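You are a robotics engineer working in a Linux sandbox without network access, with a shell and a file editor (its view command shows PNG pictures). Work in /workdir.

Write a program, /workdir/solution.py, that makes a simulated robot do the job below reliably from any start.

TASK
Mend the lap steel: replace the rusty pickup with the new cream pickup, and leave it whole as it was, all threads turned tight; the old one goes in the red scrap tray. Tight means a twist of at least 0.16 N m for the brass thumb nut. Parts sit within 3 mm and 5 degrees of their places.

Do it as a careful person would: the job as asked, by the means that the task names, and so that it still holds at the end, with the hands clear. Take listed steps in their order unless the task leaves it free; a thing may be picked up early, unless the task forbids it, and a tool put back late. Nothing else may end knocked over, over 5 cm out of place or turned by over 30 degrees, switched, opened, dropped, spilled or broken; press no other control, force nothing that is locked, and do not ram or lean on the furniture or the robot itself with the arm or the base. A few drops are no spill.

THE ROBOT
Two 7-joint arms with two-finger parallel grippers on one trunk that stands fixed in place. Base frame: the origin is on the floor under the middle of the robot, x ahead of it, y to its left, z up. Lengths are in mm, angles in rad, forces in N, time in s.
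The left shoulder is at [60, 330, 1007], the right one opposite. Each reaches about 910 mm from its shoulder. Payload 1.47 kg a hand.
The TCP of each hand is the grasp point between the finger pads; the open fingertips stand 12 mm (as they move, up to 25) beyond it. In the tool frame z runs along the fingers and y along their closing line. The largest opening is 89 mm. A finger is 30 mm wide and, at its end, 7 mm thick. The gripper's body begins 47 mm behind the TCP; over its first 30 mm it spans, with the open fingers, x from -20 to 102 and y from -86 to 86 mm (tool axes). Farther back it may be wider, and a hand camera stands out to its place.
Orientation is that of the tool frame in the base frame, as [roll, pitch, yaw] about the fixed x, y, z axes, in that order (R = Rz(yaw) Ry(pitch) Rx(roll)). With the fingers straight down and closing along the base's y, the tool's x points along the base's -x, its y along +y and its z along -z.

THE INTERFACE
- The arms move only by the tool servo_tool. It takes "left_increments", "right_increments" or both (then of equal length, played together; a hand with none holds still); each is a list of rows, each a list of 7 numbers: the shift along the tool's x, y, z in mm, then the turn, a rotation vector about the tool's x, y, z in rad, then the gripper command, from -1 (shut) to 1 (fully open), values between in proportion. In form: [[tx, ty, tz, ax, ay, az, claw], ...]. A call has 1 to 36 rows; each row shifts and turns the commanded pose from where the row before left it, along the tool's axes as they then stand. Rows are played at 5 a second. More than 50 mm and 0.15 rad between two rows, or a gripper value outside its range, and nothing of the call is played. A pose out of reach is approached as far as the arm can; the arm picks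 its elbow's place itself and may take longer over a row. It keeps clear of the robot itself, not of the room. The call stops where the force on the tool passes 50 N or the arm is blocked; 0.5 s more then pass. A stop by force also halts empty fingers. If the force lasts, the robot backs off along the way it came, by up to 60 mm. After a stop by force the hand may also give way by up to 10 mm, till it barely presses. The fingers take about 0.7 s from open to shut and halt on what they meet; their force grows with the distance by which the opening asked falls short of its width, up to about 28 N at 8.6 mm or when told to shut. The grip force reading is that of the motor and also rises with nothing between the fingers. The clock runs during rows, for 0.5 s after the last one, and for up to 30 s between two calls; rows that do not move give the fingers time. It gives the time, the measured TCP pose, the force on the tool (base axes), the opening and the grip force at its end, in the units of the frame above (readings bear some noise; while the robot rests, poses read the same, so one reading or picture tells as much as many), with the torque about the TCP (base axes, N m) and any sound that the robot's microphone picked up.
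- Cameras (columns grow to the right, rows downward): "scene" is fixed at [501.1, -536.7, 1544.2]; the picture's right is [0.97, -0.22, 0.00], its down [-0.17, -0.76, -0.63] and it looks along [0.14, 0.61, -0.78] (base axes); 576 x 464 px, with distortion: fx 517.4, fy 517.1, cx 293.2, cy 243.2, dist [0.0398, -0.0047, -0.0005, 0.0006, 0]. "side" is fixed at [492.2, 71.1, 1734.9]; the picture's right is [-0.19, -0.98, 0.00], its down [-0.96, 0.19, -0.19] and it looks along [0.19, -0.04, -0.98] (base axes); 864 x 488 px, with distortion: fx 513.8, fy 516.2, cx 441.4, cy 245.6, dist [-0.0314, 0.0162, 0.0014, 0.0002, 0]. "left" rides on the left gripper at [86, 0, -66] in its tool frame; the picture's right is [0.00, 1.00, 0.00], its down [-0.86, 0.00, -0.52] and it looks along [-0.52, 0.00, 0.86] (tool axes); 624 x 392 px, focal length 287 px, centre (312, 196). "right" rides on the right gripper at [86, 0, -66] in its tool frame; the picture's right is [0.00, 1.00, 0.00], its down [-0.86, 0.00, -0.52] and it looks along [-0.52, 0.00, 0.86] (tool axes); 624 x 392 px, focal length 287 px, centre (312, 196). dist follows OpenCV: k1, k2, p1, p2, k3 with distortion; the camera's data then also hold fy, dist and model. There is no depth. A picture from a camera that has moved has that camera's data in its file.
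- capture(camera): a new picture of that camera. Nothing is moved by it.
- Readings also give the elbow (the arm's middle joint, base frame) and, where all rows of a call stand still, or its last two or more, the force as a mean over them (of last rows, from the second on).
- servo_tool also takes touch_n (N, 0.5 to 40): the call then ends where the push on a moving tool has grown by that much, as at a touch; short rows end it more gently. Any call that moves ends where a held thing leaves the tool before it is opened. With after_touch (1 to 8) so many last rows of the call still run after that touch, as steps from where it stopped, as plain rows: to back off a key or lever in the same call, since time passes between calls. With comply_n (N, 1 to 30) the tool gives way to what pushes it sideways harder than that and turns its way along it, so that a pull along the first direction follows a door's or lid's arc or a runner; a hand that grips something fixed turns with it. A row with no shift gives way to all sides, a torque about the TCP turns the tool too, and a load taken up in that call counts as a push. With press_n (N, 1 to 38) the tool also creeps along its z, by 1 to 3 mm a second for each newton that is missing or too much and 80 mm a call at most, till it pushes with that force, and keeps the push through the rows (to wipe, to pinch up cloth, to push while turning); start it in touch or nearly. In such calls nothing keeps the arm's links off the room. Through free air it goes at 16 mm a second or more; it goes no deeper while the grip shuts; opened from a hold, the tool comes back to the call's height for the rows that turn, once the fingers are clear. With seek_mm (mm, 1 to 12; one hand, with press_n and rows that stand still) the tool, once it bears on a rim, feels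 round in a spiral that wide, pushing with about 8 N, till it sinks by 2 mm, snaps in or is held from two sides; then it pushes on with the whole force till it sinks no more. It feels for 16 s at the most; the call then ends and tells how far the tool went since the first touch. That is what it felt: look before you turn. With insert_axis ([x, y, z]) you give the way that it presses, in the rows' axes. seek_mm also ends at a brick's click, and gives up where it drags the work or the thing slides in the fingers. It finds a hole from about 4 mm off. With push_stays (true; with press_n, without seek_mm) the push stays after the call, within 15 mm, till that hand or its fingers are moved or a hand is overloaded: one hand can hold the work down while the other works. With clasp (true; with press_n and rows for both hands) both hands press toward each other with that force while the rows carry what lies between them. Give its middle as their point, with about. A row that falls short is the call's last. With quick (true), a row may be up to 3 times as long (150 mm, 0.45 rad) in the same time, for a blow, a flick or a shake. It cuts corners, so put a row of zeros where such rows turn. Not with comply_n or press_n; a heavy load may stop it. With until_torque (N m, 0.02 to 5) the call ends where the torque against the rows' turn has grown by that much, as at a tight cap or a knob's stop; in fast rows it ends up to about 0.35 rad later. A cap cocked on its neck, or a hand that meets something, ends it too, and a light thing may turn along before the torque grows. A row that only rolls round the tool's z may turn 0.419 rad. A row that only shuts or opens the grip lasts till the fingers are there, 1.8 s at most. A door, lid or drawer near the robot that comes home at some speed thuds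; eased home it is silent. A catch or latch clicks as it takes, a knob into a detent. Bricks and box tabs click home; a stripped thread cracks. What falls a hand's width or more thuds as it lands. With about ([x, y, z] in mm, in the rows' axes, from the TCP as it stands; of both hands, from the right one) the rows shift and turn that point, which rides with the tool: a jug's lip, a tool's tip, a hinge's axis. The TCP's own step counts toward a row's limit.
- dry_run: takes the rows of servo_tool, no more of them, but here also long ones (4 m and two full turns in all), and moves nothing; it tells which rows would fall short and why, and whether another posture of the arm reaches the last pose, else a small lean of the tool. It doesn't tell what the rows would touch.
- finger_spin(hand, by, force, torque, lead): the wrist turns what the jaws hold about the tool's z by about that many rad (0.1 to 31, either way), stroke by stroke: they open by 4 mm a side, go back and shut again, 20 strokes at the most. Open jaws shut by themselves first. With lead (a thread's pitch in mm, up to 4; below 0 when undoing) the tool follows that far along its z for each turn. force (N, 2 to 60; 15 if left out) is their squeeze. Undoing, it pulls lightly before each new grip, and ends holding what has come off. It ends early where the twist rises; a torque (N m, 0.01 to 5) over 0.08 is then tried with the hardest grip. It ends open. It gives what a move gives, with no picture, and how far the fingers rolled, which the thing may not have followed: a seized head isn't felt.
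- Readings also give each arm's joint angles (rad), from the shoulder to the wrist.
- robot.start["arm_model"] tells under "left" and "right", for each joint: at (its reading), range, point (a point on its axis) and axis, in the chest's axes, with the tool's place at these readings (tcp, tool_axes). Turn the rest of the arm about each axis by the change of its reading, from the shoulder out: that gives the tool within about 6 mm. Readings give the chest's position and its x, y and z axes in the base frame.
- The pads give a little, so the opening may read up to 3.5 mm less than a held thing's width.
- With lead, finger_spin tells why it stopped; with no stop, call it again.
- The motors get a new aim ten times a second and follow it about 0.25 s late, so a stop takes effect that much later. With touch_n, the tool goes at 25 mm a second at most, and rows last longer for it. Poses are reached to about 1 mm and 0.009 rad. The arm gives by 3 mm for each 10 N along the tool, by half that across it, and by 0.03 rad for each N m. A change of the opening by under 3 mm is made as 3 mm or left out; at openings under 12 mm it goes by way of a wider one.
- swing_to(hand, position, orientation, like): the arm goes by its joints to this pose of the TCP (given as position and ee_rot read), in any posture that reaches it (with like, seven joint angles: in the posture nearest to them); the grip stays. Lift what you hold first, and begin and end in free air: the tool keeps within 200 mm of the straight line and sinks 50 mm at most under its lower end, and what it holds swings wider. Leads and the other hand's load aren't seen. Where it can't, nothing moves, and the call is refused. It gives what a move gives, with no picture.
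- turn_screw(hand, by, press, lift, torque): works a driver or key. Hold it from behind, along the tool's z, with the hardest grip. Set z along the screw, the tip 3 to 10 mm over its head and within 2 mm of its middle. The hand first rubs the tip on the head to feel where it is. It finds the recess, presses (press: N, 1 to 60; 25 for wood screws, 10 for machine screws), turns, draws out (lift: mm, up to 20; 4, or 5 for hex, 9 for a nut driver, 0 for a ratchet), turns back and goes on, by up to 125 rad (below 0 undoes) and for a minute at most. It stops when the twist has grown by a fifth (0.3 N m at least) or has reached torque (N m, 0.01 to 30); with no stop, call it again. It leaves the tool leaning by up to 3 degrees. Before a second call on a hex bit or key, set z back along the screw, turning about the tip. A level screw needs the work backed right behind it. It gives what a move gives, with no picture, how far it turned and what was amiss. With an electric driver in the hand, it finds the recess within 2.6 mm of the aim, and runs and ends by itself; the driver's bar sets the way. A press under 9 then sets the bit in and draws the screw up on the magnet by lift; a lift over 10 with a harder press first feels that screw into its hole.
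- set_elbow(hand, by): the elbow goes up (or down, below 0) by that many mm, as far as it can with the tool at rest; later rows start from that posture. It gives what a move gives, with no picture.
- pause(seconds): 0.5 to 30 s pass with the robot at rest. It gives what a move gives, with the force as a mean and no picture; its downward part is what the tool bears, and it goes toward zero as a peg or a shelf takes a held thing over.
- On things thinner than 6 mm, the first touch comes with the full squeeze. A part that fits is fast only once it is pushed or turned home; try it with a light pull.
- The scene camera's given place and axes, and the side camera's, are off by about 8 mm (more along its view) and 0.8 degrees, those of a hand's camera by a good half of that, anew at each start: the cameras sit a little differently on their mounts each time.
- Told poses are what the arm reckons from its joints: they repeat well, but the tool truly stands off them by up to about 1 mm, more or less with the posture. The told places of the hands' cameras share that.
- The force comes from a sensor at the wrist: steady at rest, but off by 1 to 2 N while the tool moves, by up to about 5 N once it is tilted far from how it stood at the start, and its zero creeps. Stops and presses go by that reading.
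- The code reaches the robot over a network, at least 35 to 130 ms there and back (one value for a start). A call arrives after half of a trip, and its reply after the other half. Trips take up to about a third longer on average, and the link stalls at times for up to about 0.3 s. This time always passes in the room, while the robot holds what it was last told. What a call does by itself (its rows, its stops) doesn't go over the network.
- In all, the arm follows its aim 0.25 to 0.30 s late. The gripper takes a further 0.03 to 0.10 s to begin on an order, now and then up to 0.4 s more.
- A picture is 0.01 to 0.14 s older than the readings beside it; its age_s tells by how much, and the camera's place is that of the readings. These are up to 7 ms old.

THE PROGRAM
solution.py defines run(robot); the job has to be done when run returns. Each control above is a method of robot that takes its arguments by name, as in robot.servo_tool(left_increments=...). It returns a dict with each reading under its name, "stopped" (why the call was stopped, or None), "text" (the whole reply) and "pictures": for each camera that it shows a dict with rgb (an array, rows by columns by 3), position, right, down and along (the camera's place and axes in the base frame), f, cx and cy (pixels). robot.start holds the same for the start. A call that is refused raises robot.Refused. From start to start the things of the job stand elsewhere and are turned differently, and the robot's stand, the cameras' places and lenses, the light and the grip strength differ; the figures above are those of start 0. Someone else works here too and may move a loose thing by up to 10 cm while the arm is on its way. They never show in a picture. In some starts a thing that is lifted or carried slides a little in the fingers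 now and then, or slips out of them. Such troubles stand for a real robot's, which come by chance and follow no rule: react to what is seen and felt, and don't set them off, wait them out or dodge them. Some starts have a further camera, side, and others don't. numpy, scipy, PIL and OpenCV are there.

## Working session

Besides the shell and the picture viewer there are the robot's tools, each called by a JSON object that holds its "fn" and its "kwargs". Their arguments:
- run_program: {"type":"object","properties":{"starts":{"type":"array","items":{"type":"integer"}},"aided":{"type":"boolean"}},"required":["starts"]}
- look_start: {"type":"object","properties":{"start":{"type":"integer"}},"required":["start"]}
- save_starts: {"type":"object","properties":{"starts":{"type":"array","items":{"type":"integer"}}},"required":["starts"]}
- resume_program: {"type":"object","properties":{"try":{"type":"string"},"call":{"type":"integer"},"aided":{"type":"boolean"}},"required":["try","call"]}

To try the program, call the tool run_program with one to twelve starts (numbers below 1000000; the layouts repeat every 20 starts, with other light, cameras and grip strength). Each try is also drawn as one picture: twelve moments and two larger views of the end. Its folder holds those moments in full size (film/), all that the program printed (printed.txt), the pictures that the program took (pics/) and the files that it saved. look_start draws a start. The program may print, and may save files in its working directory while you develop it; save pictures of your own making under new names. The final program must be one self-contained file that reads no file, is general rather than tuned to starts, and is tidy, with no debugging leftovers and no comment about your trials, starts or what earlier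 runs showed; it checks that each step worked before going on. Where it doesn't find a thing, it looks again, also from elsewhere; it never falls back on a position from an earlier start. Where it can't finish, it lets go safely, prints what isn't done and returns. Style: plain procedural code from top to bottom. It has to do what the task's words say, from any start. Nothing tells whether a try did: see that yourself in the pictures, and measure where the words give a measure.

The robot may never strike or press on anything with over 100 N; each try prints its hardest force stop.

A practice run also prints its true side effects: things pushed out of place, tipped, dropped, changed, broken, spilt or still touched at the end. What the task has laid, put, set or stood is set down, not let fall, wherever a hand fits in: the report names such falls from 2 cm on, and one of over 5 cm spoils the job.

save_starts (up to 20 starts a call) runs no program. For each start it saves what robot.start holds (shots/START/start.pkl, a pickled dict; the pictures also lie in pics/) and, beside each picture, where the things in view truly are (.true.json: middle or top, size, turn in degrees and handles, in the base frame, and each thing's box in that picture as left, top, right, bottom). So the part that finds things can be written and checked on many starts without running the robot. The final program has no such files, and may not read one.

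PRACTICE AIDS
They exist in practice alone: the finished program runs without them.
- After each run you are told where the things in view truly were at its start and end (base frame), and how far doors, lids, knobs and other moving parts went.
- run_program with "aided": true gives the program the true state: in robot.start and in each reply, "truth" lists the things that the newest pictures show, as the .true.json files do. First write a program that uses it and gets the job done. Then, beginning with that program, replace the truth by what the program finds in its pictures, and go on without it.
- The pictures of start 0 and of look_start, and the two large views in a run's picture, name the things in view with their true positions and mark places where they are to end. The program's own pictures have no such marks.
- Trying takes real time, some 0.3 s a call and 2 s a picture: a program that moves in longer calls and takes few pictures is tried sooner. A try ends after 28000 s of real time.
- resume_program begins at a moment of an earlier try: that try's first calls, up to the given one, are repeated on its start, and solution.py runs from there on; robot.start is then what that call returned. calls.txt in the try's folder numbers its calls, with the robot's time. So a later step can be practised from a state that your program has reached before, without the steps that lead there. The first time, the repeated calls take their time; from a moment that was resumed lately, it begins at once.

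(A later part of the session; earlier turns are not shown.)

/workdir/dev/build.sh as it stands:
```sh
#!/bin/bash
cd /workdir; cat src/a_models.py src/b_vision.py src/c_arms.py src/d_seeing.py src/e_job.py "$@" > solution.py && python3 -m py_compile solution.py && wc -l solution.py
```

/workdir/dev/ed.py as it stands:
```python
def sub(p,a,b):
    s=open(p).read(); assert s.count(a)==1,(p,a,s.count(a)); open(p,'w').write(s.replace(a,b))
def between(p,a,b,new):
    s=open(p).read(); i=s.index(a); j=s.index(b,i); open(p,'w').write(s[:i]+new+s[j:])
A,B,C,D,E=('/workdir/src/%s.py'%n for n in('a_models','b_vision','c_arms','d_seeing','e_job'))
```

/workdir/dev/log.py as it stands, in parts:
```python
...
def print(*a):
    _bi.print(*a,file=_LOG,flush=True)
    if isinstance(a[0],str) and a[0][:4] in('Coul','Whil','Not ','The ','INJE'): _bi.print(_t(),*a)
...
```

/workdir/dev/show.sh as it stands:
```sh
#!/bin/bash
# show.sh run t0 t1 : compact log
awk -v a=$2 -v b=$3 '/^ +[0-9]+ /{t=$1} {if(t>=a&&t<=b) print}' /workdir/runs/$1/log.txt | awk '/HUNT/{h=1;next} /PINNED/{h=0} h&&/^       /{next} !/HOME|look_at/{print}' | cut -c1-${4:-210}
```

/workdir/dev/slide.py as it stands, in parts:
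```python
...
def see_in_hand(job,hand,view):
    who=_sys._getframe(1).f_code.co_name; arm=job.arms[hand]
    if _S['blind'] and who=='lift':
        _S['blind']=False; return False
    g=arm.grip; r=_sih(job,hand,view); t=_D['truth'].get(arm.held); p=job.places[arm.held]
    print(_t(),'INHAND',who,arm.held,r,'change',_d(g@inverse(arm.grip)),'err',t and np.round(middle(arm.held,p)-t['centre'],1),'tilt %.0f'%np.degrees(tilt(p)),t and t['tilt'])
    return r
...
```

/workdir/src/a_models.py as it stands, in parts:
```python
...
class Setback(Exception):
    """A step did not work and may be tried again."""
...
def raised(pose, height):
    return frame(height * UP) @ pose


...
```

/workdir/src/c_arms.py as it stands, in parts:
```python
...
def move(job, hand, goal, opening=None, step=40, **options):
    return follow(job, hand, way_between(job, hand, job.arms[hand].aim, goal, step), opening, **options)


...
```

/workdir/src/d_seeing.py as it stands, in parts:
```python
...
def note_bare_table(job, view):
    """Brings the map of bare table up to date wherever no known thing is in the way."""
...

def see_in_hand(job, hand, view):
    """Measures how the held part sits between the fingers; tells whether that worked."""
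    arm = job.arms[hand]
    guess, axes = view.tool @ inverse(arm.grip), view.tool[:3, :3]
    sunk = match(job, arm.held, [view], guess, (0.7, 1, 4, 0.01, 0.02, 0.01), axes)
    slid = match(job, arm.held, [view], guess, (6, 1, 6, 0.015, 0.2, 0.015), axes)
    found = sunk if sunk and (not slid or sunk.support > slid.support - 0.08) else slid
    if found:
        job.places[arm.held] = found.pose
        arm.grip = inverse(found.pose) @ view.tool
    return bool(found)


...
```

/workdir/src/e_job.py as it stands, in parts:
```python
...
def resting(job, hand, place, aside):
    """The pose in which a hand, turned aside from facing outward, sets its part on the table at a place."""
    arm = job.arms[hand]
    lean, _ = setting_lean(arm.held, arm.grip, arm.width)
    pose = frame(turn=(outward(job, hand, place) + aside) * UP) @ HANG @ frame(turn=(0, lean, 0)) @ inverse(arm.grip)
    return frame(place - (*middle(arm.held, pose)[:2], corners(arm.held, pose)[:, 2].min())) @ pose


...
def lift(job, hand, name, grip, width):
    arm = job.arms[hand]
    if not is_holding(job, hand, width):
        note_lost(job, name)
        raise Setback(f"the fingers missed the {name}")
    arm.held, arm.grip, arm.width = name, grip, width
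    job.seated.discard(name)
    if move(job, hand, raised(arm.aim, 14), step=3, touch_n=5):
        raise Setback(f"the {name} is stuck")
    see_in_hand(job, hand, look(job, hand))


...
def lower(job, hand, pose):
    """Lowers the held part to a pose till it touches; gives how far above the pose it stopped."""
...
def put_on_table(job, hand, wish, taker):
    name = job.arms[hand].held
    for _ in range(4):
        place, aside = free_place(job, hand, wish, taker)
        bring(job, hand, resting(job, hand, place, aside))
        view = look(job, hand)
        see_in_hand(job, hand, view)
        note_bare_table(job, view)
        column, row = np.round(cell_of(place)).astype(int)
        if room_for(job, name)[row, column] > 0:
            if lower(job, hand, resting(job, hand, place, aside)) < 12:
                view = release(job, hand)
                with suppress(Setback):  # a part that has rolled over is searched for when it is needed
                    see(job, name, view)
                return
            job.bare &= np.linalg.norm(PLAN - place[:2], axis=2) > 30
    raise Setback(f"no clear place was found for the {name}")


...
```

```bash
cd /workdir && grep -h INHAND runs/046_start22*/log.txt | grep " lift " | cut -c1-150; echo; grep -h " carry " runs/046_start22*/log.txt | grep stopped | cut -c1-190
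```

```text
  262 INHAND lift nut True change [-0.8 -0.3 -0.4  0.1  0.5 -0. ] err [ 0.3 -0.1 -0.6] tilt 1 0
  290 INHAND lift hand rest True change [-0.1 -0.1 -0.2  0.1 -0.7 -0.1] err [-1.6 -0.6  0.3] tilt 1 0
  397 INHAND lift old pickup True change [-1.4 -0.1 -0.4 -0.3  0.1 -0.1] err [-0.5  0.6 -1.9] tilt 0 0
  443 INHAND lift new pickup True change [ 0.3 -0.2  0.4 -0.1 -0.2  0.2] err [-0.1  0.1  0.4] tilt 0 0
  511 INHAND lift nut True change [-0.5 -0.4 -0.1 -0.   0.7 -0. ] err [-2.  -0.8 -1.1] tilt 0 0
  257 INHAND lift nut True change [-0.7  0.1  0.3 -0.3  0.2 -0. ] err [-0.8  0.1  0.2] tilt 0 0
  288 INHAND lift hand rest True change [-0.4  0.4 -8.   0.1 -0.4 -0.2] err [-0.7  0.5  3.3] tilt 1 0
  312 INHAND lift old pickup True change [ 0.9  0.  -0.4  0.  -0.6 -0.5] err [-0.7 -0.1 -0.3] tilt 1 0
  351 INHAND lift old pickup True change [-1.  -0.3  0.  -0.3 -0.3 -0. ] err [-2.2  1.2 -2. ] tilt 1 0
  398 INHAND lift new pickup True change [ 0.4  0.2  0.7 -0.1 -0.3 -0.7] err [0.1 0.3 0.5] tilt 1 0
  499 INHAND lift new pickup True change [ 0.9  0.2 -0.6  0.1 -0.6 -0.5] err [-0.5 -0.  -0.1] tilt 0 0
  626 INHAND lift nut True change [-0.2  0.1  0.3 -0.2  0.2 -0. ] err [-2.1 -0.2 -1.1] tilt 1 0
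  499 INHAND lift old pickup True change [-0.  -0.1  1.8 -0.3 -0.2 -0.4] err [-2.6  1.2 -2. ] tilt 0 0
  538 INHAND lift new pickup True change [ 0.4 -0.   0.   0.  -0.3 -0.2] err [ 0.1 -1.1  0.9] tilt 0 0
  568 INHAND lift hand rest True change [ 0.4 -0.2 -0.5 -0.  -0.5 -0.1] err [-0.7 -0.9 -0. ] tilt 1 0
  609 INHAND lift nut True change [-0.4 -0.8 -1.9 -3.7  2.6 -0.1] err [ 0.5  0.2 -0.3] tilt 83 84
  633 INHAND lift nut True change [ 0.5  0.5 -0.6  1.2 -0.8 -0. ] err [ 0.1 -3.  -0.2] tilt 82 84
  664 INHAND lift nut True change [-0.1 -0.3  0.4  0.1  0.4 -0. ] err [-1.2 -1.4 -1.1] tilt 1 0
  417 INHAND lift nut True change [ 0.   0.  -0.5 -0.1 -0.2 -0. ] err [ 1.6 -1.5 -1.9] tilt 1 0
  481 INHAND lift hand rest True change [ 0.5 -0.1  0.2 -0.1  0.1 -0.1] err [ 0.3 -0.9  0.3] tilt 1 0
  518 INHAND lift old pickup True change [-0.3 -0.1 -0.6  0.1 -0.4 -0. ] err [ 0.  -0.6 -0.1] tilt 0 0
  564 INHAND lift old pickup True change [ 0.1 -0.1 -4.1 -0.3 -0.1 -0.1] err [-1.5  0.7 -2.5] tilt 0 0
  604 INHAND lift new pickup True change [ 0.6 -0.2  0.1  0.1  0.1  0.1] err [-0.3 -1.2 -0.4] tilt 0 0
  635 INHAND lift hand rest True change [ 0.2 -0.2  0.1 -0.1 -0.1  0.1] err [-0.2 -0.7 -0. ] tilt 1 0
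  660 INHAND lift nut True change [-0.1 -0.2 -0.4  0.   0.3 -0. ] err [-1.5 -1.  -1.2] tilt 1 0
  394 INHAND lift hand rest True change [ -0.8   0.2 -10.1  -0.1   0.6  -0.2] err [-0.2  0.9  2.8] tilt 1 1
  443 INHAND lift hand rest True change [  0.7   0.2 -11.7   0.3  -0.4  -0. ] err [-0.5 -0.1  0.7] tilt 1 1
  485 INHAND lift hand rest True change [ 0.1  0.  -0.4 -0.1  0.1 -0.3] err [-0.3  0.6 -0.6] tilt 0 0
  504 INHAND lift old pickup True change [-0.2 -0.   0.6 -0.1 -0.3 -0.1] err [-0.1  0.7  0.6] tilt 0 0
  549 INHAND lift new pickup True change [ 0.2 -0.   0.2 -0.  -0.4  0.1] err [-0.2  0.2  0.1] tilt 0 0
  582 INHAND lift hand rest True change [  0.4   0.  -12.6   0.   -0.8  -0.1] err [-0.3  0.5  1.1] tilt 1 0
  606 INHAND lift nut True change [-0.7 -0.1  0.1 -0.1  0.4 -0. ] err [-0.7 -0.  -0.5] tilt 1 0
  240 INHAND lift nut True change [-0.7  0.1  0.2  0.  -0.3  0. ] err [ 1.9  0.3 -1.4] tilt 0 0
  267 INHAND lift hand rest True change [-0.3  0.  -0.1  0.1 -0.4 -0.3] err [-0.2  0.4  0.7] tilt 1 0
  357 INHAND lift old pickup True change [-0.9 -0.2  0.1 -0.  -0.1 -0.2] err [-1.5 -0.2 -1.2] tilt 0 0
  394 INHAND lift new pickup True change [ 0.4 -0.   0.4  0.  -0.3  0.2] err [0.5 0.1 0.3] tilt 1 0
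  447 INHAND lift new pickup True change [ 0.1 -0.1 -0.2 -0.2 -0.1  0.1] err [0.4 0.5 1. ] tilt 0 0
  508 INHAND lift nut True change [-0.1 -0.1 -5.9 -0.1  0.3 -0. ] err [-0.6  0.3 -0.7] tilt 1 0
  257 INHAND lift nut True change [-0.3 -0.6  1.4  0.   0.4  0. ] err [-0.3 -0.6 -0.2] tilt 0 0
  403 INHAND lift new pickup True change [-0.3 -0.7  0.2  0.1 -0.1 -0.2] err [-1.  -0.7  0.6] tilt 0 0
  440 INHAND lift hand rest True change [-0.1 -0.7 -0.5  0.   0.2 -0. ] err [-0.8 -0.3  0.2] tilt 1 0
  470 INHAND lift nut True change [ 0.3 -0.6 -0.9 -0.  -0.3  0. ] err [-2.  -0.4 -1.1] tilt 1 0
  268 INHAND lift nut True change [-0.4  0.2 -0.1 -0.   0.2  0. ] err [ 0.5 -0.7  0.6] tilt 0 0
  387 INHAND lift nut False change [ 0. -0. -0.  0.  0. -0.] err [-0.9 -0.7  2. ] tilt 180 176
  420 INHAND lift hand rest True change [  0.7  -0.3 -10.8  -0.5   1.8   0.1] err [ 0.1 -1.2  2.5] tilt 2 1
  447 INHAND lift old pickup True change [ 0.5  0.1 -5.  -0.  -0.  -0.2] err [-0.7 -0.2  0. ] tilt 0 0
  491 INHAND lift old pickup True change [-0.5 -0.2 -1.9 -0.2  1.1 -0.1] err [ 1.3 -0.9 -2. ] tilt 2 2
  585 INHAND lift hand rest True change [ 0.5 -0.   0.1 -0.  -0.3 -0. ] err [-1.3 -0.3  0.2] tilt 0 0
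  631 INHAND lift nut True change [-0.1  2.9 -1.5  2.  -0.1 -0. ] err [-1.  -4.  -0.6] tilt 82 84
  662 INHAND lift nut True change [ 0.5 -0.1  1.2 -0.3  0.2  0. ] err [-2.9  0.2 -1.8] tilt 0 0

  416 carry left [650.7  73.7 827. ] F [-0.8  0.5  0.9] M [-0.02, 0.03, -0.01] op 24.0 27.6 stopped in row 1 (left hand): the force 
  417 carry left [656.7  72.8 832.8] F [-0.1  0.2  0. ] M [-0.02, -0.01, 0.0] op 24.0 28.1 stopped in row 3 (left hand): the force 
  419 carry left [668.4  73.2 842.9] F [-0.1  0.2  0.1] M [-0.02, -0.01, 0.0] op 24.0 27.6 stopped in row 4 (left hand): the force 
  420 carry left [668.3  72.7 840. ] F [-0.1  0.1  0. ] M [0.0, -0.02, -0.01] op 24.0 28.2 stopped in row 2 (left hand): the force 
  422 carry left [668.2  72.4 839.5] F [0.  0.2 0.1] M [-0.04, -0.01, 0.0] op 24.0 28.1 stopped in row 2 (left hand): the force 
  432 carry left [577.6  72.5 820.3] F [ 0.1  0.3 -0.1] M [-0.06, 0.01, 0.0] op 24.0 27.9 stopped in row 2 (left hand): the force 
  440 carry left [595.8 -14.1 818.3] F [0.3 0.5 2.2] M [-0.01, 0.15, -0.01] op 24.0 27.6 stopped in row 4 (left hand): the force 
  453 carry left [603.5 251.6 818.5] F [ 0.6 -0.3  3.1] M [-0.1, 0.1, 0.03] op 24.0 28.2 stopped in row 2 (left hand): the force 
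  410 carry left [735.  250.8 827.3] F [0.7 0.3 1.2] M [0.06, -0.02, 0.01] op 0.0 21.1 stopped in row 4 (left hand): the held thing left the tool; the commanded pose is now the measured one
  480 carry left [736.3 230.5 834.5] F [ 0.1 -0.9  0.1] M [0.01, 0.01, 0.04] op 36.1 28.4 stopped in row 7 (left hand): the force 
  448 carry left [734.7 178.5 835. ] F [ 0.1 -1.  -0.7] M [-0.05, 0.05, 0.08] op 36.0 28.1 stopped in row 4 (left hand): the force 
```

```bash
cd /workdir && dev/show.sh 046_start221 398 470 200; dev/show.sh 046_start221 545 560 200
```

```text
  398 lift left [ 568.1 -167.5  790.5] F [-0.3  0.3 -0.2] M [-0.05, -0.03, 0.0] op 24.0 27.6 
  398 LOOK 29 left lift
       fit new pickup [ 568.1 -167.8  754.1   -0.3   -0.2 -100.7] moved 0.8 sup 1.00 merit 138 marks 1.00 col 0.96 | true [568.0, -168.0, 754.0] -10.0 0
       fit new pickup [ 568.1 -167.9  754.3   -0.3   -0.2 -100.7] moved 1.1 sup 1.00 merit 138 marks 1.00 col 0.96 | true [568.0, -168.0, 754.0] -10.0 0
  398 INHAND lift new pickup True change [ 0.4  0.2  0.7 -0.1 -0.3 -0.7] err [0.1 0.3 0.5] tilt 1 0
  409 carry left [603.8  73.6 815.8] F [-0.4  0.1  0.1] M [-0.01, -0.05, -0.01] op 24.0 27.8 
INJECT sink new pickup [650.6  73.9 790.5  -0.4   0.4  -0.8]
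  416 carry left [650.7  73.7 827. ] F [-0.8  0.5  0.9] M [-0.02, 0.03, -0.01] op 24.0 27.6 stopped in row 1 (left hand): the force 
  416 LOOK 30 left carry
       NO  new pickup [649.7  73.4 797.1  -0.4   0.2  -0.9] moved 6.1 sup 0.15 merit -97 marks 0.06 col -1.00 | true [628.0, 74.0, 739.0] 90.0 48
       NO  new pickup [638.8  73.4 799.1  -0.2 -19.3  -0.8] moved 13.9 sup 0.46 merit -6 marks 0.00 col -1.00 | true [628.0, 74.0, 739.0] 90.0 48
  416 INHAND carry new pickup False change [-0. -0.  0.  0.  0. -0.] err [22.7 -0.2 27.8] tilt 1 48
  417 carry left [656.7  72.8 832.8] F [-0.1  0.2  0. ] M [-0.02, -0.01, 0.0] op 24.0 28.1 stopped in row 3 (left hand): the force 
  417 LOOK 31 left carry
       NO  new pickup [655.6  73.7 801.8  -0.6  -0.4  -0.8] moved 5.1 sup 0.14 merit -99 marks 0.06 col -1.00 | true [632.0, 73.0, 747.0] 90.0 45
       NO  new pickup [645.2  72.5 804.6  -0.4 -20.8  -0.9] moved 13.3 sup 0.54 merit 4 marks 0.00 col -1.00 | true [632.0, 73.0, 747.0] 90.0 45
  417 INHAND carry new pickup False change [-0. -0.  0.  0.  0. -0.] err [24.7 -0.1 27.6] tilt 1 45
  419 carry left [668.4  73.2 842.9] F [-0.1  0.2  0.1] M [-0.02, -0.01, 0.0] op 24.0 27.6 stopped in row 4 (left hand): the force 
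  419 LOOK 32 left carry
       NO  new pickup [668.   75.4 811.6  -0.9   0.6  -0.7] moved 4.9 sup 0.13 merit -110 marks 0.06 col -1.00 | true [642.0, 73.0, 760.0] 90.0 41
       NO  new pickup [657.5  72.9 815.4  -0.4 -22.   -0.8] moved 13.4 sup 0.65 merit 14 marks 0.00 col -1.00 | true [642.0, 73.0, 760.0] 90.0 41
  419 INHAND carry new pickup False change [-0. -0.  0.  0.  0. -0.] err [26.6  0.2 25.7] tilt 0 41
Could not yet fit the new pickup: the new pickup catches on something.
  420 carry left [668.3  72.7 840. ] F [-0.1  0.1  0. ] M [0.0, -0.02, -0.01] op 24.0 28.2 stopped in row 2 (left hand): the force 
  420 LOOK 33 left carry
       NO  new pickup [667.3  75.6 810.3  -0.9  -1.3  -0.5] moved 6.8 sup 0.11 merit -117 marks 0.04 col -1.00 | true [641.0, 73.0, 758.0] 90.0 40
       NO  new pickup [650.2  72.5 806.6  -0.4 -17.4  -0.9] moved 17.8 sup 0.38 merit -20 marks 0.06 col -1.00 | true [641.0, 73.0, 758.0] 90.0 40
  420 INHAND carry new pickup False change [-0. -0.  0.  0.  0. -0.] err [27.5 -0.3 25.8] tilt 0 40
  422 carry left [668.2  72.4 839.5] F [0.  0.2 0.1] M [-0.04, -0.01, 0.0] op 24.0 28.1 stopped in row 2 (left hand): the force 
  422 LOOK 34 left carry
       NO  new pickup [667.2  74.5 809.9  -0.8  -1.1  -0.7] moved 6.6 sup 0.11 merit -116 marks 0.03 col -1.00 | true [641.0, 73.0, 758.0] 90.0 39
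       NO  new pickup [651.3  72.  807.4  -0.3 -18.1  -0.9] moved 16.9 sup 0.42 merit -12 marks 0.08 col -1.00 | true [641.0, 73.0, 758.0] 90.0 39
  422 INHAND carry new pickup False change [-0. -0.  0.  0.  0. -0.] err [27.4 -0.6 25.3] tilt 0 39
  427 carry left [577.6  71.7 829.2] F [0.3 0.1 0.1] M [-0.02, 0.04, -0.01] op 24.0 27.9 
  427 LOOK 35 left put_on_table
       NO  new pickup [577.8  72.9 797.7  -0.3  -0.7 -27.3] moved 4.7 sup 0.04 merit -124 marks 0.04 col -1.00 | true [554.0, 85.0, 747.0] 63.0 40
       NO  new pickup [563.6  78.  807.8   0.1  -6.7 -27.2] moved 21.3 sup 0.21 merit -63 marks 0.08 col -1.00 | true [554.0, 85.0, 747.0] 63.0 40
  427 INHAND put_on_table new pickup False change [-0. -0.  0.  0.  0. -0.] err [ 24.  -13.3  26. ] tilt 0 40
  430 lower left [577.5  72.5 821.1] F [ 0.  -0.1  0.8] M [-0.01, 0.04, 0.0] op 24.0 28.4 stopped in row 4 (left hand): the force 
  430 LOWER new pickup gap 44.4 aside [-0.2  0.4]
  432 carry left [577.6  72.5 820.3] F [ 0.1  0.3 -0.1] M [-0.06, 0.01, 0.0] op 24.0 27.9 stopped in row 2 (left hand): the force 
  432 LOOK 36 left carry
       NO  new pickup [577.7  73.8 789.9  -0.3  -1.9 -27.1] moved 6.1 sup 0.05 merit -126 marks 0.07 col -1.00 | true [553.0, 85.0, 740.0] 63.0 37
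       NO  new pickup [576.8  72.9 780.6   0.3 -35.3 -27.3] moved 3.6 sup 0.32 merit -16 marks -1.00 col -1.00 | true [553.0, 85.0, 740.0] 63.0 37
  432 INHAND carry new pickup False change [-0. -0.  0.  0.  0. -0.] err [ 25.  -12.5  25.1] tilt 0 37
  436 carry left [596.3 -27.3 821. ] F [0.2 0.5 0.2] M [-0.09, 0.02, 0.0] op 24.0 27.9 
  436 LOOK 37 left put_on_table
       NO  new pickup [596.4 -27.7 779.8  -0.   -0.3 -34.2] moved 5.2 sup 0.08 merit -114 marks 0.13 col -1.00 | true [573.0, -11.0, 741.0] 56.0 37
       NO  new pickup [602.1 -31.2 779.2   0.2 -19.1 -34.3] moved 9.1 sup 0.15 merit -90 marks 0.15 col -1.00 | true [573.0, -11.0, 741.0] 56.0 37
  436 INHAND put_on_table new pickup False change [-0. -0.  0.  0.  0. -0.] err [ 23.7 -16.3  24.8] tilt 0 37
  439 lower left [596.2 -27.8 818.9] F [-0.1  0.3  1. ] M [-0.01, 0.05, 0.0] op 24.0 27.5 stopped in row 2 (left hand): the force 
  439 LOWER new pickup gap 42.2 aside [ 0.6 -0.7]
  440 carry left [595.8 -14.1 818.3] F [0.3 0.5 2.2] M [-0.01, 0.15, -0.01] op 24.0 27.6 stopped in row 4 (left hand): the force 
  440 LOOK 38 left carry
       NO  new pickup [596.  -12.8 782.6  -0.5  -0.8 -33.1] moved 1.2 sup 0.04 merit -128 marks 0.07 col -1.00 | true [571.0, 2.0, 739.0] 57.0 35
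       NO  new pickup [594.5 -13.4 779.1   0.  -32.8 -32.9] moved 3.4 sup 0.28 merit -19 marks -1.00 col -1.00 | true [571.0, 2.0, 739.0] 57.0 35
  440 INHAND carry new pickup False change [-0. -0.  0.  0.  0. -0.] err [ 25.  -16.1  24.1] tilt 0 35
  452 carry left [602.9 252.1 820.5] F [0.1 0.1 0.2] M [-0.03, 0.01, 0.0] op 24.0 28.3 
  452 LOOK 39 left put_on_table
       NO  new pickup [604.2 255.  778.   -0.4  -2.2  -8.2] moved 6.7 sup 0.15 merit -102 marks 0.10 col -1.00 | true [575.0, 256.0, 741.0] 82.0 36
       NO  new pickup [591.7 254.2 801.4  -0.1 -11.3  -8.2] moved 20.8 sup 0.34 merit -34 marks 0.12 col -1.00 | true [575.0, 256.0, 741.0] 82.0 36
  452 INHAND put_on_table new pickup False change [-0. -0.  0.  0.  0. -0.] err [28.5 -3.8 24.3] tilt 1 36
  453 carry left [603.5 251.6 818.5] F [ 0.6 -0.3  3.1] M [-0.1, 0.1, 0.03] op 24.0 28.2 stopped in row 2 (left hand): the force 
  453 LOOK 40 left carry
       NO  new pickup [604.4 254.1 776.6  -0.5  -1.6  -8.1] moved 6.2 sup 0.14 merit -106 marks 0.10 col -1.00 | true [575.0, 256.0, 739.0] 82.0 36
       NO  new pickup [593.2 253.2 800.9  -0.1 -11.8  -8.8] moved 21.4 sup 0.31 merit -40 marks 0.12 col -1.00 | true [575.0, 256.0, 739.0] 82.0 36
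  453 INHAND carry new pickup False change [-0. -0.  0.  0.  0. -0.] err [29.  -4.4 24.3] tilt 1 36
  460 carry left [595.1 116.9 818.8] F [0.  0.2 0.3] M [-0.03, 0.0, 0.0] op 24.0 28.4 
  460 LOOK 41 left put_on_table
       NO  new pickup [595.8 116.9 775.2  -0.   -1.2 -22.2] moved 7.5 sup 0.05 merit -123 marks 0.07 col -1.00 | true [568.0, 128.0, 740.0] 68.0 35
       NO  new pickup [582.7 120.9 799.7   0.3  -8.5 -22.1] moved 21.5 sup 0.33 merit -36 marks 0.20 col -1.00 | true [568.0, 128.0, 740.0] 68.0 35
  460 INHAND put_on_table new pickup False change [-0. -0.  0.  0.  0. -0.] err [ 27.6 -11.   23.6] tilt 0 35
  462 lower left [595.8 116.8 816.8] F [0.1 0.5 0. ] M [-0.08, 0.01, -0.01] op 24.0 27.6 stopped in row 3 (left hand): the force 
  462 LOWER new pickup gap 40.1 aside [-0. -0.]
While setting down: no clear place was found for the new pickup.
  463 let_go left [596.2 116.7 813.5] F [0.2 0.3 0.2] M [-0.05, 0.02, 0.0] op 24.0 27.9 stopped in row 4 (left hand): the force 
  465 set_jaws left [596.2 116.7 813.4] F [0.1 0.3 1.2] M [-0.03, 0.04, 0.0] op 41.2 0.0 
  548 lower left [733.9 100.  827.5] F [0.1 0.4 1.4] M [-0.08, -0.1, -0.01] op 36.0 28.2 stopped in row 11 (left hand): the force
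  548 LOWER hand rest gap 0.5 aside [ 0.3 -0.3]
  550 set_jaws left [734.  100.  827.6] F [0.1 0.2 0.9] M [-0.04, 0.06, -0.01] op 53.2 0.1 
  552 LOOK 52 left release
       fit guitar [734.5 100.4 781.9  -0.1   0.2  -0.8] moved 0.3 sup 0.99 merit 645 marks 0.97 col 0.69 
       fit hand rest [734.4 100.3 781.7  -0.1   0.1  -0.6] moved 0.3 sup 0.90 merit 185 marks 0.60 col 0.98 | true [736.0, 100.0, 782.0] -90.0 0
  552 STEP screw the nut tight
  552 SQUARE left nut [  0.    0.   49.5 180.    0.    0. ]
  552 SQUARE right nut None
  555 LOOK 53 left approach
       NO  nut [577.7 178.4 739.7  -0.4   0.5 -16.2] moved 0.9 sup 0.00 merit -63 marks -1.00 col -1.00 | true [609.0, 279.0, 735.0] -38.0 84
       NO  nut [615.5 252.7 738.1   0.    0.   -0.5] moved 9.6 sup 0.24 merit -38 marks -1.00 col -1.00 | true [609.0, 279.0, 735.0] -38.0 84
Could not yet screw the nut tight: the nut is not where it was.
```

```bash
cd /workdir && python3 - <<'E'
import sys; sys.path.insert(0,'dev')
from ed import *
sub(E,'''    if move(job, hand, raised(arm.aim, 14), step=3, touch_n=5):
        raise Setback(f"the {name} is stuck")
''','''    clear = raised(arm.aim, 14)
    if all(move(job, hand, clear, step=3, touch_n=5) for _ in range(3)):
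        raise Setback(f"the {name} is stuck")
''')
sub(E,'''        see_in_hand(job, hand, view)
        note_bare_table(job, view)
''','''        seen = see_in_hand(job, hand, view)  # if not, the part may hang lower than is thought
        note_bare_table(job, view)
''')
sub(E,'''            if lower(job, hand, resting(job, hand, place, aside)) < 12:
''','''            if lower(job, hand, resting(job, hand, place, aside)) < 12 or not seen:
''')
E
cat > solution.py <<'E'
import numpy as np
from scipy.spatial.transform import Rotation as R
def run(robot):
    st={'r':robot.start}
    def go(d,n,op,tag,rot=(0,0,0),**o):
        r=st['r']; M=R.from_euler('xyz',r['left_ee_rot']).as_matrix()
        t=(M.T@np.array(d,float)/n).tolist()
        r=st['r']=robot.servo_tool(left_increments=[t+[x/n for x in rot]+[2*op/89-1]]*n,**o)
        print(tag,r['t'],r['left_position'],r['left_ee_rot'],'F',r['left_ft_force'],'M',r['left_moment'],r['left_opening'],r['left_gripper_force'],(r['stopped'] or '')[:30])
    def truth():
        r=robot.capture(camera='scene')
        print('    ',[(t['name'][-6:],t['centre'],t['yaw'],t['tilt']) for t in r['truth'] if t['name'][-4:] in('rest','itar')])
    go([0,0,0],3,53,'turn',rot=(0,0,st['r']['left_ee_rot'][2]))
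    go(np.array([734.8,200.3,875])-st['r']['left_position'],4,53,'over')
    go(np.array([734.8,200.3,815.8])-st['r']['left_position'],8,53,'down')
    go([0,0,0],5,0,'shut'); truth()
    for n in range(3):
        go([0,0,14],5,0,'lift',touch_n=5); truth()
    go([0,0,14],5,0,'lift',touch_n=12); truth()
    go([0,0,9],2,0,'plain'); truth()
    go([0,-84,0],8,0,'plain'); truth()
    go([0,0,-14],2,0,'plain'); truth()
E
```

```text
(no output)
```

{"fn": "resume_program", "kwargs": {"try": "036_start209", "call": 31, "aided": true}}

```text
start 209: the program ran to its end; ended at 84 s after 19 calls; force stops 0; side effects: ls body was pushed out of place; ls rest is still touched; picture: runs/047_start209/film.png
truly, at the start (base frame, mm): new cream pickup middle [556.0, 56.0, 751.0], turned 34.0 degrees; chrome hand rest middle [735.0, 200.0, 794.0], turned -90.0 degrees; brass thumb nut middle [671.0, 200.0, 803.0], turned -90.0 degrees; rusty pickup middle [735.0, 200.0, 783.0], turned -90.0 degrees; scrap top [595.0, -200.0, 744.0], turned -90.0 degrees; red scrap tray middle [595.0, -200.0, 755.0], turned -90.0 degrees; lap steel guitar middle [735.0, -82.0, 768.0], turned -90.0 degrees
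truly, at the end (base frame, mm): new cream pickup middle [556.0, 56.0, 751.0], turned 34.0 degrees; chrome hand rest middle [734.0, 116.0, 795.0], turned -90.0 degrees; brass thumb nut middle [670.0, 116.0, 803.0], turned -90.0 degrees; rusty pickup middle [734.0, 116.0, 783.0], turned -90.0 degrees; scrap top [595.0, -200.0, 744.0], turned -90.0 degrees; lap steel guitar middle [736.0, -165.0, 768.0], turned -90.0 degrees; leaflet middle [1067.0, 41.0, 873.0], turned -89.0 degrees; red scrap tray middle [595.0, -200.0, 755.0], turned -90.0 degrees
turn 69.2 [671.3, 199.7, 874.1] [3.14, 0.002, -0.002] F [0.3, 0.1, -0.4] M [-0.02, 0.06, 0.0] 53.3 0.1 
over 70.6 [735.1, 200.7, 875.3] [3.14, 0.004, -0.003] F [0.3, -0.4, 0.1] M [0.05, 0.04, 0.01] 53.3 0.0 
down 72.7 [735.2, 200.5, 815.6] [-3.141, 0.002, -0.003] F [0.2, -0.1, 0.3] M [0.01, 0.04, 0.01] 53.3 0.0 
shut 74.7 [735.2, 200.0, 815.9] [3.14, 0.004, -0.003] F [1.5, -0.4, -0.2] M [0.0, 0.11, 0.01] 35.6 27.8 
     [('d rest', [735.0, 200.0, 795.0], -90.0, 0), ('guitar', [735.0, -82.0, 768.0], -90.0, 0)]
lift 76.0 [734.7, 200.0, 815.9] [3.14, 0.004, -0.002] F [-0.4, 0.2, 0.2] M [-0.06, 0.09, 0.04] 35.6 28.3 stopped in row 3 (left hand): 
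     [('d rest', [735.0, 200.0, 795.0], -90.0, 0), ('guitar', [735.0, -82.0, 768.0], -90.0, 0)]
lift 77.2 [734.7, 200.0, 816.0] [3.14, 0.002, -0.002] F [-1.0, 0.1, 0.0] M [-0.08, 0.12, 0.05] 35.6 27.2 stopped in row 3 (left hand): 
     [('d rest', [735.0, 200.0, 795.0], -90.0, 0), ('guitar', [735.0, -82.0, 768.0], -90.0, 0)]
lift 78.5 [734.7, 200.0, 816.0] [3.14, 0.002, -0.002] F [-1.1, 0.1, -0.1] M [-0.09, 0.13, 0.04] 35.6 27.9 stopped in row 3 (left hand): 
     [('d rest', [735.0, 200.0, 795.0], -90.0, 0), ('guitar', [735.0, -82.0, 768.0], -90.0, 0)]
lift 80.1 [735.0, 199.9, 816.5] [3.14, 0.004, -0.003] F [-0.4, -0.4, -0.3] M [-0.02, 0.23, 0.01] 35.6 27.5 stopped in row 5 (left hand): 
     [('d rest', [735.0, 200.0, 795.0], -90.0, 0), ('guitar', [735.0, -82.0, 768.0], -90.0, 0)]
plain 81.1 [733.7, 199.8, 816.9] [3.14, 0.0, -0.002] F [-0.2, -1.0, -12.9] M [-0.08, -0.29, 0.03] 35.6 28.0 
     [('d rest', [734.0, 200.0, 795.0], -90.0, 1), ('guitar', [735.0, -82.0, 768.0], -90.0, 0)]
plain 83.3 [734.2, 116.6, 817.3] [-3.141, 0.003, 0.002] F [0.2, 1.5, -13.2] M [-0.09, -0.28, 0.2] 35.6 27.7 
     [('d rest', [734.0, 116.0, 796.0], -90.0, 1), ('guitar', [736.0, -165.0, 768.0], -90.0, 0)]
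plain 84.3 [734.5, 116.1, 816.3] [3.138, 0.009, 0.0] F [-3.7, 1.9, 0.7] M [-0.01, 0.46, 0.13] 35.6 27.8 
     [('d rest', [734.0, 116.0, 795.0], -90.0, 0), ('guitar', [736.0, -165.0, 768.0], -90.0, 0)]
```

```bash
cd /workdir && dev/build.sh dev/log.py dev/slide.py
```

```text
1595 solution.py
```

{"fn": "run_program", "kwargs": {"starts": [228,229,230,231,232,233,234,235,236,237,238,239], "aided": true}}

```text
start 228: the program ran to its end; ended at 807 s after 262 calls; force stops 0; side effects: none; picture: runs/048_start228/film.png
truly, at the start (base frame, mm): new cream pickup middle [585.0, 116.0, 751.0], turned -42.0 degrees; chrome hand rest middle [735.0, 150.0, 794.0], turned -90.0 degrees; brass thumb nut middle [671.0, 150.0, 803.0], turned -90.0 degrees; rusty pickup middle [735.0, 150.0, 783.0], turned -90.0 degrees; scrap top [595.0, -250.0, 744.0], turned -90.0 degrees; red scrap tray middle [595.0, -250.0, 755.0], turned -90.0 degrees; lap steel guitar middle [735.0, -132.0, 768.0], turned -90.0 degrees
truly, at the end (base frame, mm): new cream pickup middle [735.0, 149.0, 783.0], turned -90.0 degrees; chrome hand rest middle [735.0, 149.0, 794.0], turned -90.0 degrees; brass thumb nut middle [671.0, 150.0, 803.0], turned 59.0 degrees; rusty pickup middle [596.0, -249.0, 755.0], turned -180.0 degrees; scrap top [595.0, -251.0, 744.0], turned -90.0 degrees; red scrap tray middle [595.0, -251.0, 755.0], turned -90.0 degrees
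  302 INJECT sink hand rest [734.7  84.6 791.7   0.1  -0.3  -0.4]
  328 INJECT sink old pickup [735.  140.8 791.   -0.3  -0.2  -0.3]
  333 Could not yet put the old pickup in the tray: the old pickup slipped from the fingers.
  422 INJECT sink old pickup [ 594.7 -150.7  780.7    0.     0.9   42.9]
  429 Could not yet put the old pickup in the tray: the old pickup slipped from the fingers.
  593 INJECT sink hand rest [734.4  84.4 791.   -0.   -0.4  -0.5]
  801 The lap steel is mended.

start 229: the program ran to its end; ended at 648 s after 190 calls; force stops 0; side effects: none; picture: runs/048_start229/film.png
truly, at the start (base frame, mm): new cream pickup middle [556.0, 56.0, 751.0], turned 34.0 degrees; chrome hand rest middle [735.0, 200.0, 794.0], turned -90.0 degrees; brass thumb nut middle [671.0, 200.0, 803.0], turned -90.0 degrees; rusty pickup middle [735.0, 200.0, 783.0], turned -90.0 degrees; scrap top [595.0, -200.0, 744.0], turned -90.0 degrees; red scrap tray middle [595.0, -200.0, 755.0], turned -90.0 degrees; lap steel guitar middle [735.0, -82.0, 768.0], turned -90.0 degrees
truly, at the end (base frame, mm): new cream pickup middle [735.0, 200.0, 783.0], turned 90.0 degrees; chrome hand rest middle [736.0, 200.0, 794.0], turned -90.0 degrees; brass thumb nut middle [671.0, 200.0, 803.0], turned -117.0 degrees; rusty pickup middle [596.0, -200.0, 755.0], turned 0.0 degrees; scrap top [595.0, -200.0, 744.0], turned -90.0 degrees; red scrap tray middle [595.0, -200.0, 755.0], turned -90.0 degrees
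  428 INJECT sink hand rest [736.6 134.9 793.   -0.1  -0.6  -0.3]
  643 The lap steel is mended.

start 230: the program ran to its end; ended at 816 s after 310 calls; force stops 0; side effects: none; picture: runs/048_start230/film.png
truly, at the start (base frame, mm): new cream pickup middle [554.0, 128.0, 751.0], turned -34.0 degrees; chrome hand rest middle [735.0, 200.0, 794.0], turned -90.0 degrees; brass thumb nut middle [671.0, 200.0, 803.0], turned -90.0 degrees; rusty pickup middle [735.0, 200.0, 783.0], turned -90.0 degrees; scrap top [595.0, -200.0, 744.0], turned -90.0 degrees; red scrap tray middle [595.0, -200.0, 755.0], turned -90.0 degrees; lap steel guitar middle [735.0, -82.0, 768.0], turned -90.0 degrees
truly, at the end (base frame, mm): new cream pickup middle [554.0, 128.0, 751.0], turned -34.0 degrees; chrome hand rest middle [736.0, 116.0, 794.0], turned -90.0 degrees; brass thumb nut middle [589.0, 279.0, 759.0], turned 95.0 degrees; rusty pickup middle [569.0, -52.0, 751.0], turned -61.0 degrees; scrap top [595.0, -201.0, 744.0], turned -90.0 degrees; red scrap tray middle [595.0, -201.0, 755.0], turned -90.0 degrees
  375 INJECT sink old pickup [ 598.3 -111.2  780.6   -0.3    0.3   47.6]
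  382 Could not yet put the old pickup in the tray: the old pickup slipped from the fingers.
  486 Could not yet put the old pickup in the tray: the old pickup cannot be brought where it belongs.
  549 Could not yet put the old pickup in the tray: the old pickup cannot be brought where it belongs.
  614 Could not yet put the old pickup in the tray: the old pickup cannot be brought where it belongs.
  678 Could not yet put the old pickup in the tray: the old pickup cannot be brought where it belongs.
  745 Could not yet put the old pickup in the tray: the old pickup cannot be brought where it belongs.
  810 Could not yet put the old pickup in the tray: the old pickup cannot be brought where it belongs.
  816 Not done: put the old pickup in the tray; fit the new pickup; put the hand rest back; screw the nut tight.

start 231: the program ran to its end; ended at 684 s after 195 calls; force stops 0; side effects: none; picture: runs/048_start231/film.png
truly, at the start (base frame, mm): new cream pickup middle [574.0, -128.0, 751.0], turned -173.0 degrees; chrome hand rest middle [735.0, 100.0, 794.0], turned -90.0 degrees; brass thumb nut middle [671.0, 100.0, 803.0], turned -90.0 degrees; rusty pickup middle [735.0, 100.0, 783.0], turned -90.0 degrees; scrap top [595.0, -300.0, 744.0], turned -90.0 degrees; red scrap tray middle [595.0, -300.0, 755.0], turned -90.0 degrees
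truly, at the end (base frame, mm): new cream pickup middle [735.0, 100.0, 783.0], turned -90.0 degrees; chrome hand rest middle [735.0, 99.0, 794.0], turned -90.0 degrees; brass thumb nut middle [671.0, 100.0, 803.0], turned 79.0 degrees; rusty pickup middle [595.0, -298.0, 755.0], turned 0.0 degrees; scrap top [595.0, -300.0, 744.0], turned -90.0 degrees; red scrap tray middle [595.0, -300.0, 755.0], turned -90.0 degrees
  678 The lap steel is mended.

start 232: the program ran to its end; ended at 875 s after 309 calls; force stops 0; side effects: none; picture: runs/048_start232/film.png
truly, at the start (base frame, mm): new cream pickup middle [586.0, -32.0, 751.0], turned -11.0 degrees; chrome hand rest middle [735.0, 200.0, 794.0], turned -90.0 degrees; brass thumb nut middle [671.0, 200.0, 803.0], turned -90.0 degrees; rusty pickup middle [735.0, 200.0, 783.0], turned -90.0 degrees; scrap top [595.0, -200.0, 744.0], turned -90.0 degrees; red scrap tray middle [595.0, -200.0, 755.0], turned -90.0 degrees; lap steel guitar middle [735.0, -82.0, 768.0], turned -90.0 degrees
truly, at the end (base frame, mm): new cream pickup middle [734.0, 201.0, 783.0], turned -90.0 degrees; chrome hand rest middle [735.0, 201.0, 794.0], turned -90.0 degrees; brass thumb nut middle [670.0, 201.0, 803.0], turned 26.0 degrees; rusty pickup middle [596.0, -197.0, 755.0], turned 0.0 degrees; scrap top [595.0, -200.0, 744.0], turned -90.0 degrees; red scrap tray middle [595.0, -200.0, 755.0], turned -90.0 degrees
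  438 INJECT sink new pickup [725.5 173.3 790.8  -0.2  -0.1   0.2]
  441 Could not yet fit the new pickup: the left arm did not get there (stopped in row 3 (left hand): the held thing left the tool; the commanded pose is now the measured one).
  449 While setting down: the new pickup slipped from the fingers.
  548 INJECT sink hand rest [735.5 127.1 790.7  -0.1  -0.3   0.3]
  579 INJECT sink nut [662.5 207.1 801.4   0.2   0.  -11.4]
  583 Could not yet screw the nut tight: the nut slipped from the fingers.
  872 The lap steel is mended.

start 233: the program ran to its end; ended at 789 s after 290 calls; force stops 0; side effects: none; picture: runs/048_start233/film.png
truly, at the start (base frame, mm): new cream pickup middle [564.0, 176.0, 751.0], turned -26.0 degrees; chrome hand rest middle [735.0, 300.0, 794.0], turned -90.0 degrees; brass thumb nut middle [671.0, 300.0, 803.0], turned -90.0 degrees; rusty pickup middle [735.0, 300.0, 783.0], turned -90.0 degrees; scrap top [595.0, -100.0, 744.0], turned -90.0 degrees; red scrap tray middle [595.0, -100.0, 755.0], turned -90.0 degrees; lap steel guitar middle [735.0, 19.0, 768.0], turned -90.0 degrees
truly, at the end (base frame, mm): new cream pickup middle [564.0, 176.0, 751.0], turned -26.0 degrees; chrome hand rest middle [736.0, 217.0, 794.0], turned -90.0 degrees; brass thumb nut middle [578.0, 388.0, 759.0], turned -81.0 degrees; rusty pickup middle [560.0, 54.0, 751.0], turned 61.0 degrees; scrap top [595.0, -101.0, 744.0], turned -90.0 degrees
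  326 INJECT sink old pickup [597.1  -2.7 780.7  -0.1  -0.2 -66.7]
  334 Could not yet put the old pickup in the tray: the old pickup slipped from the fingers.
  445 Could not yet put the old pickup in the tray: the old pickup cannot be brought where it belongs.
  513 Could not yet put the old pickup in the tray: the old pickup cannot be brought where it belongs.
  580 Could not yet put the old pickup in the tray: the old pickup cannot be brought where it belongs.
  648 Could not yet put the old pickup in the tray: the old pickup cannot be brought where it belongs.
  716 Could not yet put the old pickup in the tray: the old pickup cannot be brought where it belongs.
  784 Could not yet put the old pickup in the tray: the old pickup cannot be brought where it belongs.
  789 Not done: put the old pickup in the tray; fit the new pickup; put the hand rest back; screw the nut tight.

start 234: the program ran to its end; ended at 592 s after 163 calls; force stops 0; side effects: none; picture: runs/048_start234/film.png
truly, at the start (base frame, mm): new cream pickup middle [553.0, 16.0, 751.0], turned 156.0 degrees; chrome hand rest middle [735.0, 250.0, 794.0], turned -90.0 degrees; brass thumb nut middle [671.0, 250.0, 803.0], turned -90.0 degrees; rusty pickup middle [735.0, 250.0, 783.0], turned -90.0 degrees; scrap top [595.0, -150.0, 744.0], turned -90.0 degrees; red scrap tray middle [595.0, -150.0, 755.0], turned -90.0 degrees
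truly, at the end (base frame, mm): new cream pickup middle [735.0, 250.0, 783.0], turned -90.0 degrees; chrome hand rest middle [736.0, 249.0, 794.0], turned -90.0 degrees; brass thumb nut middle [671.0, 250.0, 803.0], turned 65.0 degrees; scrap top [595.0, -150.0, 744.0], turned -90.0 degrees; red scrap tray middle [595.0, -150.0, 755.0], turned -90.0 degrees
  379 INJECT sink hand rest [734.5 185.2 791.7  -0.1  -0.5  -0. ]
  588 The lap steel is mended.

start 235: the program ran to its end; ended at 717 s after 227 calls; force stops 0; side effects: none; picture: runs/048_start235/film.png
truly, at the start (base frame, mm): new cream pickup middle [558.0, 62.0, 751.0], turned 145.0 degrees; chrome hand rest middle [735.0, 200.0, 794.0], turned -90.0 degrees; brass thumb nut middle [671.0, 200.0, 803.0], turned -90.0 degrees; rusty pickup middle [735.0, 200.0, 783.0], turned -90.0 degrees; scrap top [595.0, -200.0, 744.0], turned -90.0 degrees; red scrap tray middle [595.0, -200.0, 755.0], turned -90.0 degrees; lap steel guitar middle [735.0, -81.0, 768.0], turned -90.0 degrees
truly, at the end (base frame, mm): new cream pickup middle [736.0, 200.0, 783.0], turned 90.0 degrees; chrome hand rest middle [735.0, 200.0, 794.0], turned -90.0 degrees; brass thumb nut middle [671.0, 201.0, 803.0], turned -117.0 degrees; rusty pickup middle [597.0, -198.0, 755.0], turned 0.0 degrees; scrap top [595.0, -200.0, 744.0], turned -90.0 degrees; red scrap tray middle [595.0, -200.0, 755.0], turned -90.0 degrees
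  402 INJECT sink new pickup [678.3 172.6 790.6  -0.1  -0.2  -0.1]
  406 Could not yet fit the new pickup: the new pickup slipped from the fingers.
  445 INJECT sink new pickup [727.2 197.7 791.1   0.1  -0.4  -0.2]
  449 Could not yet fit the new pickup: the new pickup slipped from the fingers.
  711 The lap steel is mended.

start 236: the program ran to its end; ended at 778 s after 248 calls; force stops 0; side effects: none; picture: runs/048_start236/film.png
truly, at the start (base frame, mm): new cream pickup middle [566.0, 144.0, 751.0], turned 122.0 degrees; chrome hand rest middle [735.0, 200.0, 794.0], turned -90.0 degrees; brass thumb nut middle [671.0, 200.0, 803.0], turned -90.0 degrees; rusty pickup middle [735.0, 200.0, 783.0], turned -90.0 degrees; scrap top [595.0, -200.0, 744.0], turned -90.0 degrees; red scrap tray middle [595.0, -200.0, 755.0], turned -90.0 degrees; lap steel guitar middle [735.0, -82.0, 768.0], turned -90.0 degrees
truly, at the end (base frame, mm): new cream pickup middle [735.0, 200.0, 783.0], turned 90.0 degrees; chrome hand rest middle [735.0, 200.0, 794.0], turned -90.0 degrees; brass thumb nut middle [671.0, 200.0, 803.0], turned -115.0 degrees; rusty pickup middle [594.0, -199.0, 755.0], turned 0.0 degrees; scrap top [595.0, -200.0, 744.0], turned -90.0 degrees; red scrap tray middle [595.0, -200.0, 755.0], turned -90.0 degrees
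  292 INJECT sink hand rest [734.  134.5 791.9   0.   -0.4  -0.3]
  409 Could not yet fit the new pickup: the new pickup slipped from the fingers.
  521 INJECT sink hand rest [735.  123.9 794.2  -0.3  -0.6  -0.2]
  528 Could not yet put the hand rest back: the hand rest slipped from the fingers.
  772 The lap steel is mended.

start 237: the program ran to its end; ended at 682 s after 208 calls; force stops 0; side effects: none; picture: runs/048_start237/film.png
truly, at the start (base frame, mm): new cream pickup middle [537.0, 239.0, 751.0], turned -11.0 degrees; chrome hand rest middle [735.0, 250.0, 794.0], turned -90.0 degrees; brass thumb nut middle [671.0, 250.0, 803.0], turned -90.0 degrees; rusty pickup middle [735.0, 250.0, 783.0], turned -90.0 degrees; scrap top [595.0, -150.0, 744.0], turned -90.0 degrees; red scrap tray middle [595.0, -150.0, 755.0], turned -90.0 degrees
truly, at the end (base frame, mm): new cream pickup middle [735.0, 249.0, 783.0], turned -90.0 degrees; chrome hand rest middle [736.0, 250.0, 794.0], turned -90.0 degrees; brass thumb nut middle [671.0, 249.0, 803.0], turned -113.0 degrees; rusty pickup middle [595.0, -149.0, 755.0], turned 180.0 degrees; scrap top [595.0, -150.0, 744.0], turned -90.0 degrees; red scrap tray middle [595.0, -150.0, 755.0], turned -90.0 degrees
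  290 INJECT sink hand rest [735.7 175.2 791.4  -0.   -0.6  -0.2]
  310 INJECT sink old pickup [735.1 250.9 792.4  -0.3  -0.6  -0.1]
  315 Could not yet put the old pickup in the tray: the old pickup slipped from the fingers.
  466 INJECT sink hand rest [734.9 184.3 792.7  -0.2  -0.5  -0. ]
  676 The lap steel is mended.

start 238: the program ran to its end; ended at 681 s after 200 calls; force stops 0; side effects: none; picture: runs/048_start238/film.png
truly, at the start (base frame, mm): new cream pickup middle [586.0, -62.0, 751.0], turned 150.0 degrees; chrome hand rest middle [735.0, 100.0, 794.0], turned -90.0 degrees; brass thumb nut middle [671.0, 100.0, 803.0], turned -90.0 degrees; rusty pickup middle [735.0, 100.0, 783.0], turned -90.0 degrees; scrap top [595.0, -300.0, 744.0], turned -90.0 degrees; red scrap tray middle [595.0, -300.0, 755.0], turned -90.0 degrees; lap steel guitar middle [735.0, -182.0, 768.0], turned -90.0 degrees
truly, at the end (base frame, mm): new cream pickup middle [734.0, 100.0, 783.0], turned -90.0 degrees; chrome hand rest middle [735.0, 100.0, 794.0], turned -90.0 degrees; brass thumb nut middle [671.0, 100.0, 803.0], turned -116.0 degrees; rusty pickup middle [595.0, -298.0, 755.0], turned 0.0 degrees; scrap top [595.0, -300.0, 744.0], turned -90.0 degrees; red scrap tray middle [595.0, -300.0, 755.0], turned -90.0 degrees
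  406 INJECT sink new pickup [733.7  85.6 790.5  -0.4   0.1  -0.4]
  410 Could not yet fit the new pickup: the new pickup slipped from the fingers.
  677 The lap steel is mended.

start 239: the program ran to its end; ended at 908 s after 326 calls; force stops 0; side effects: none; picture: runs/048_start239/film.png
truly, at the start (base frame, mm): new cream pickup middle [612.0, 109.0, 751.0], turned 177.0 degrees; chrome hand rest middle [735.0, 200.0, 794.0], turned -90.0 degrees; brass thumb nut middle [671.0, 200.0, 803.0], turned -90.0 degrees; rusty pickup middle [735.0, 200.0, 783.0], turned -90.0 degrees; scrap top [595.0, -200.0, 744.0], turned -90.0 degrees; red scrap tray middle [595.0, -200.0, 755.0], turned -90.0 degrees; lap steel guitar middle [735.0, -82.0, 768.0], turned -90.0 degrees
truly, at the end (base frame, mm): new cream pickup middle [734.0, 200.0, 783.0], turned -90.0 degrees; chrome hand rest middle [735.0, 199.0, 794.0], turned -90.0 degrees; brass thumb nut middle [671.0, 200.0, 803.0], turned 16.0 degrees; rusty pickup middle [595.0, -198.0, 755.0], turned -180.0 degrees; scrap top [595.0, -200.0, 744.0], turned -90.0 degrees; red scrap tray middle [595.0, -200.0, 755.0], turned -90.0 degrees
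  307 INJECT sink old pickup [687.8 171.4 791.2  -0.3  -0.3  -0. ]
  313 Could not yet put the old pickup in the tray: the old pickup slipped from the fingers.
  350 Could not yet put the old pickup in the tray: the old pickup slipped from the fingers.
  589 INJECT sink nut [663.5 204.  800.8  -0.2   0.3 -11.5]
  593 Could not yet screw the nut tight: the nut slipped from the fingers.
  654 Could not yet screw the nut tight: the nut is not where it was.
  904 The lap steel is mended.
```

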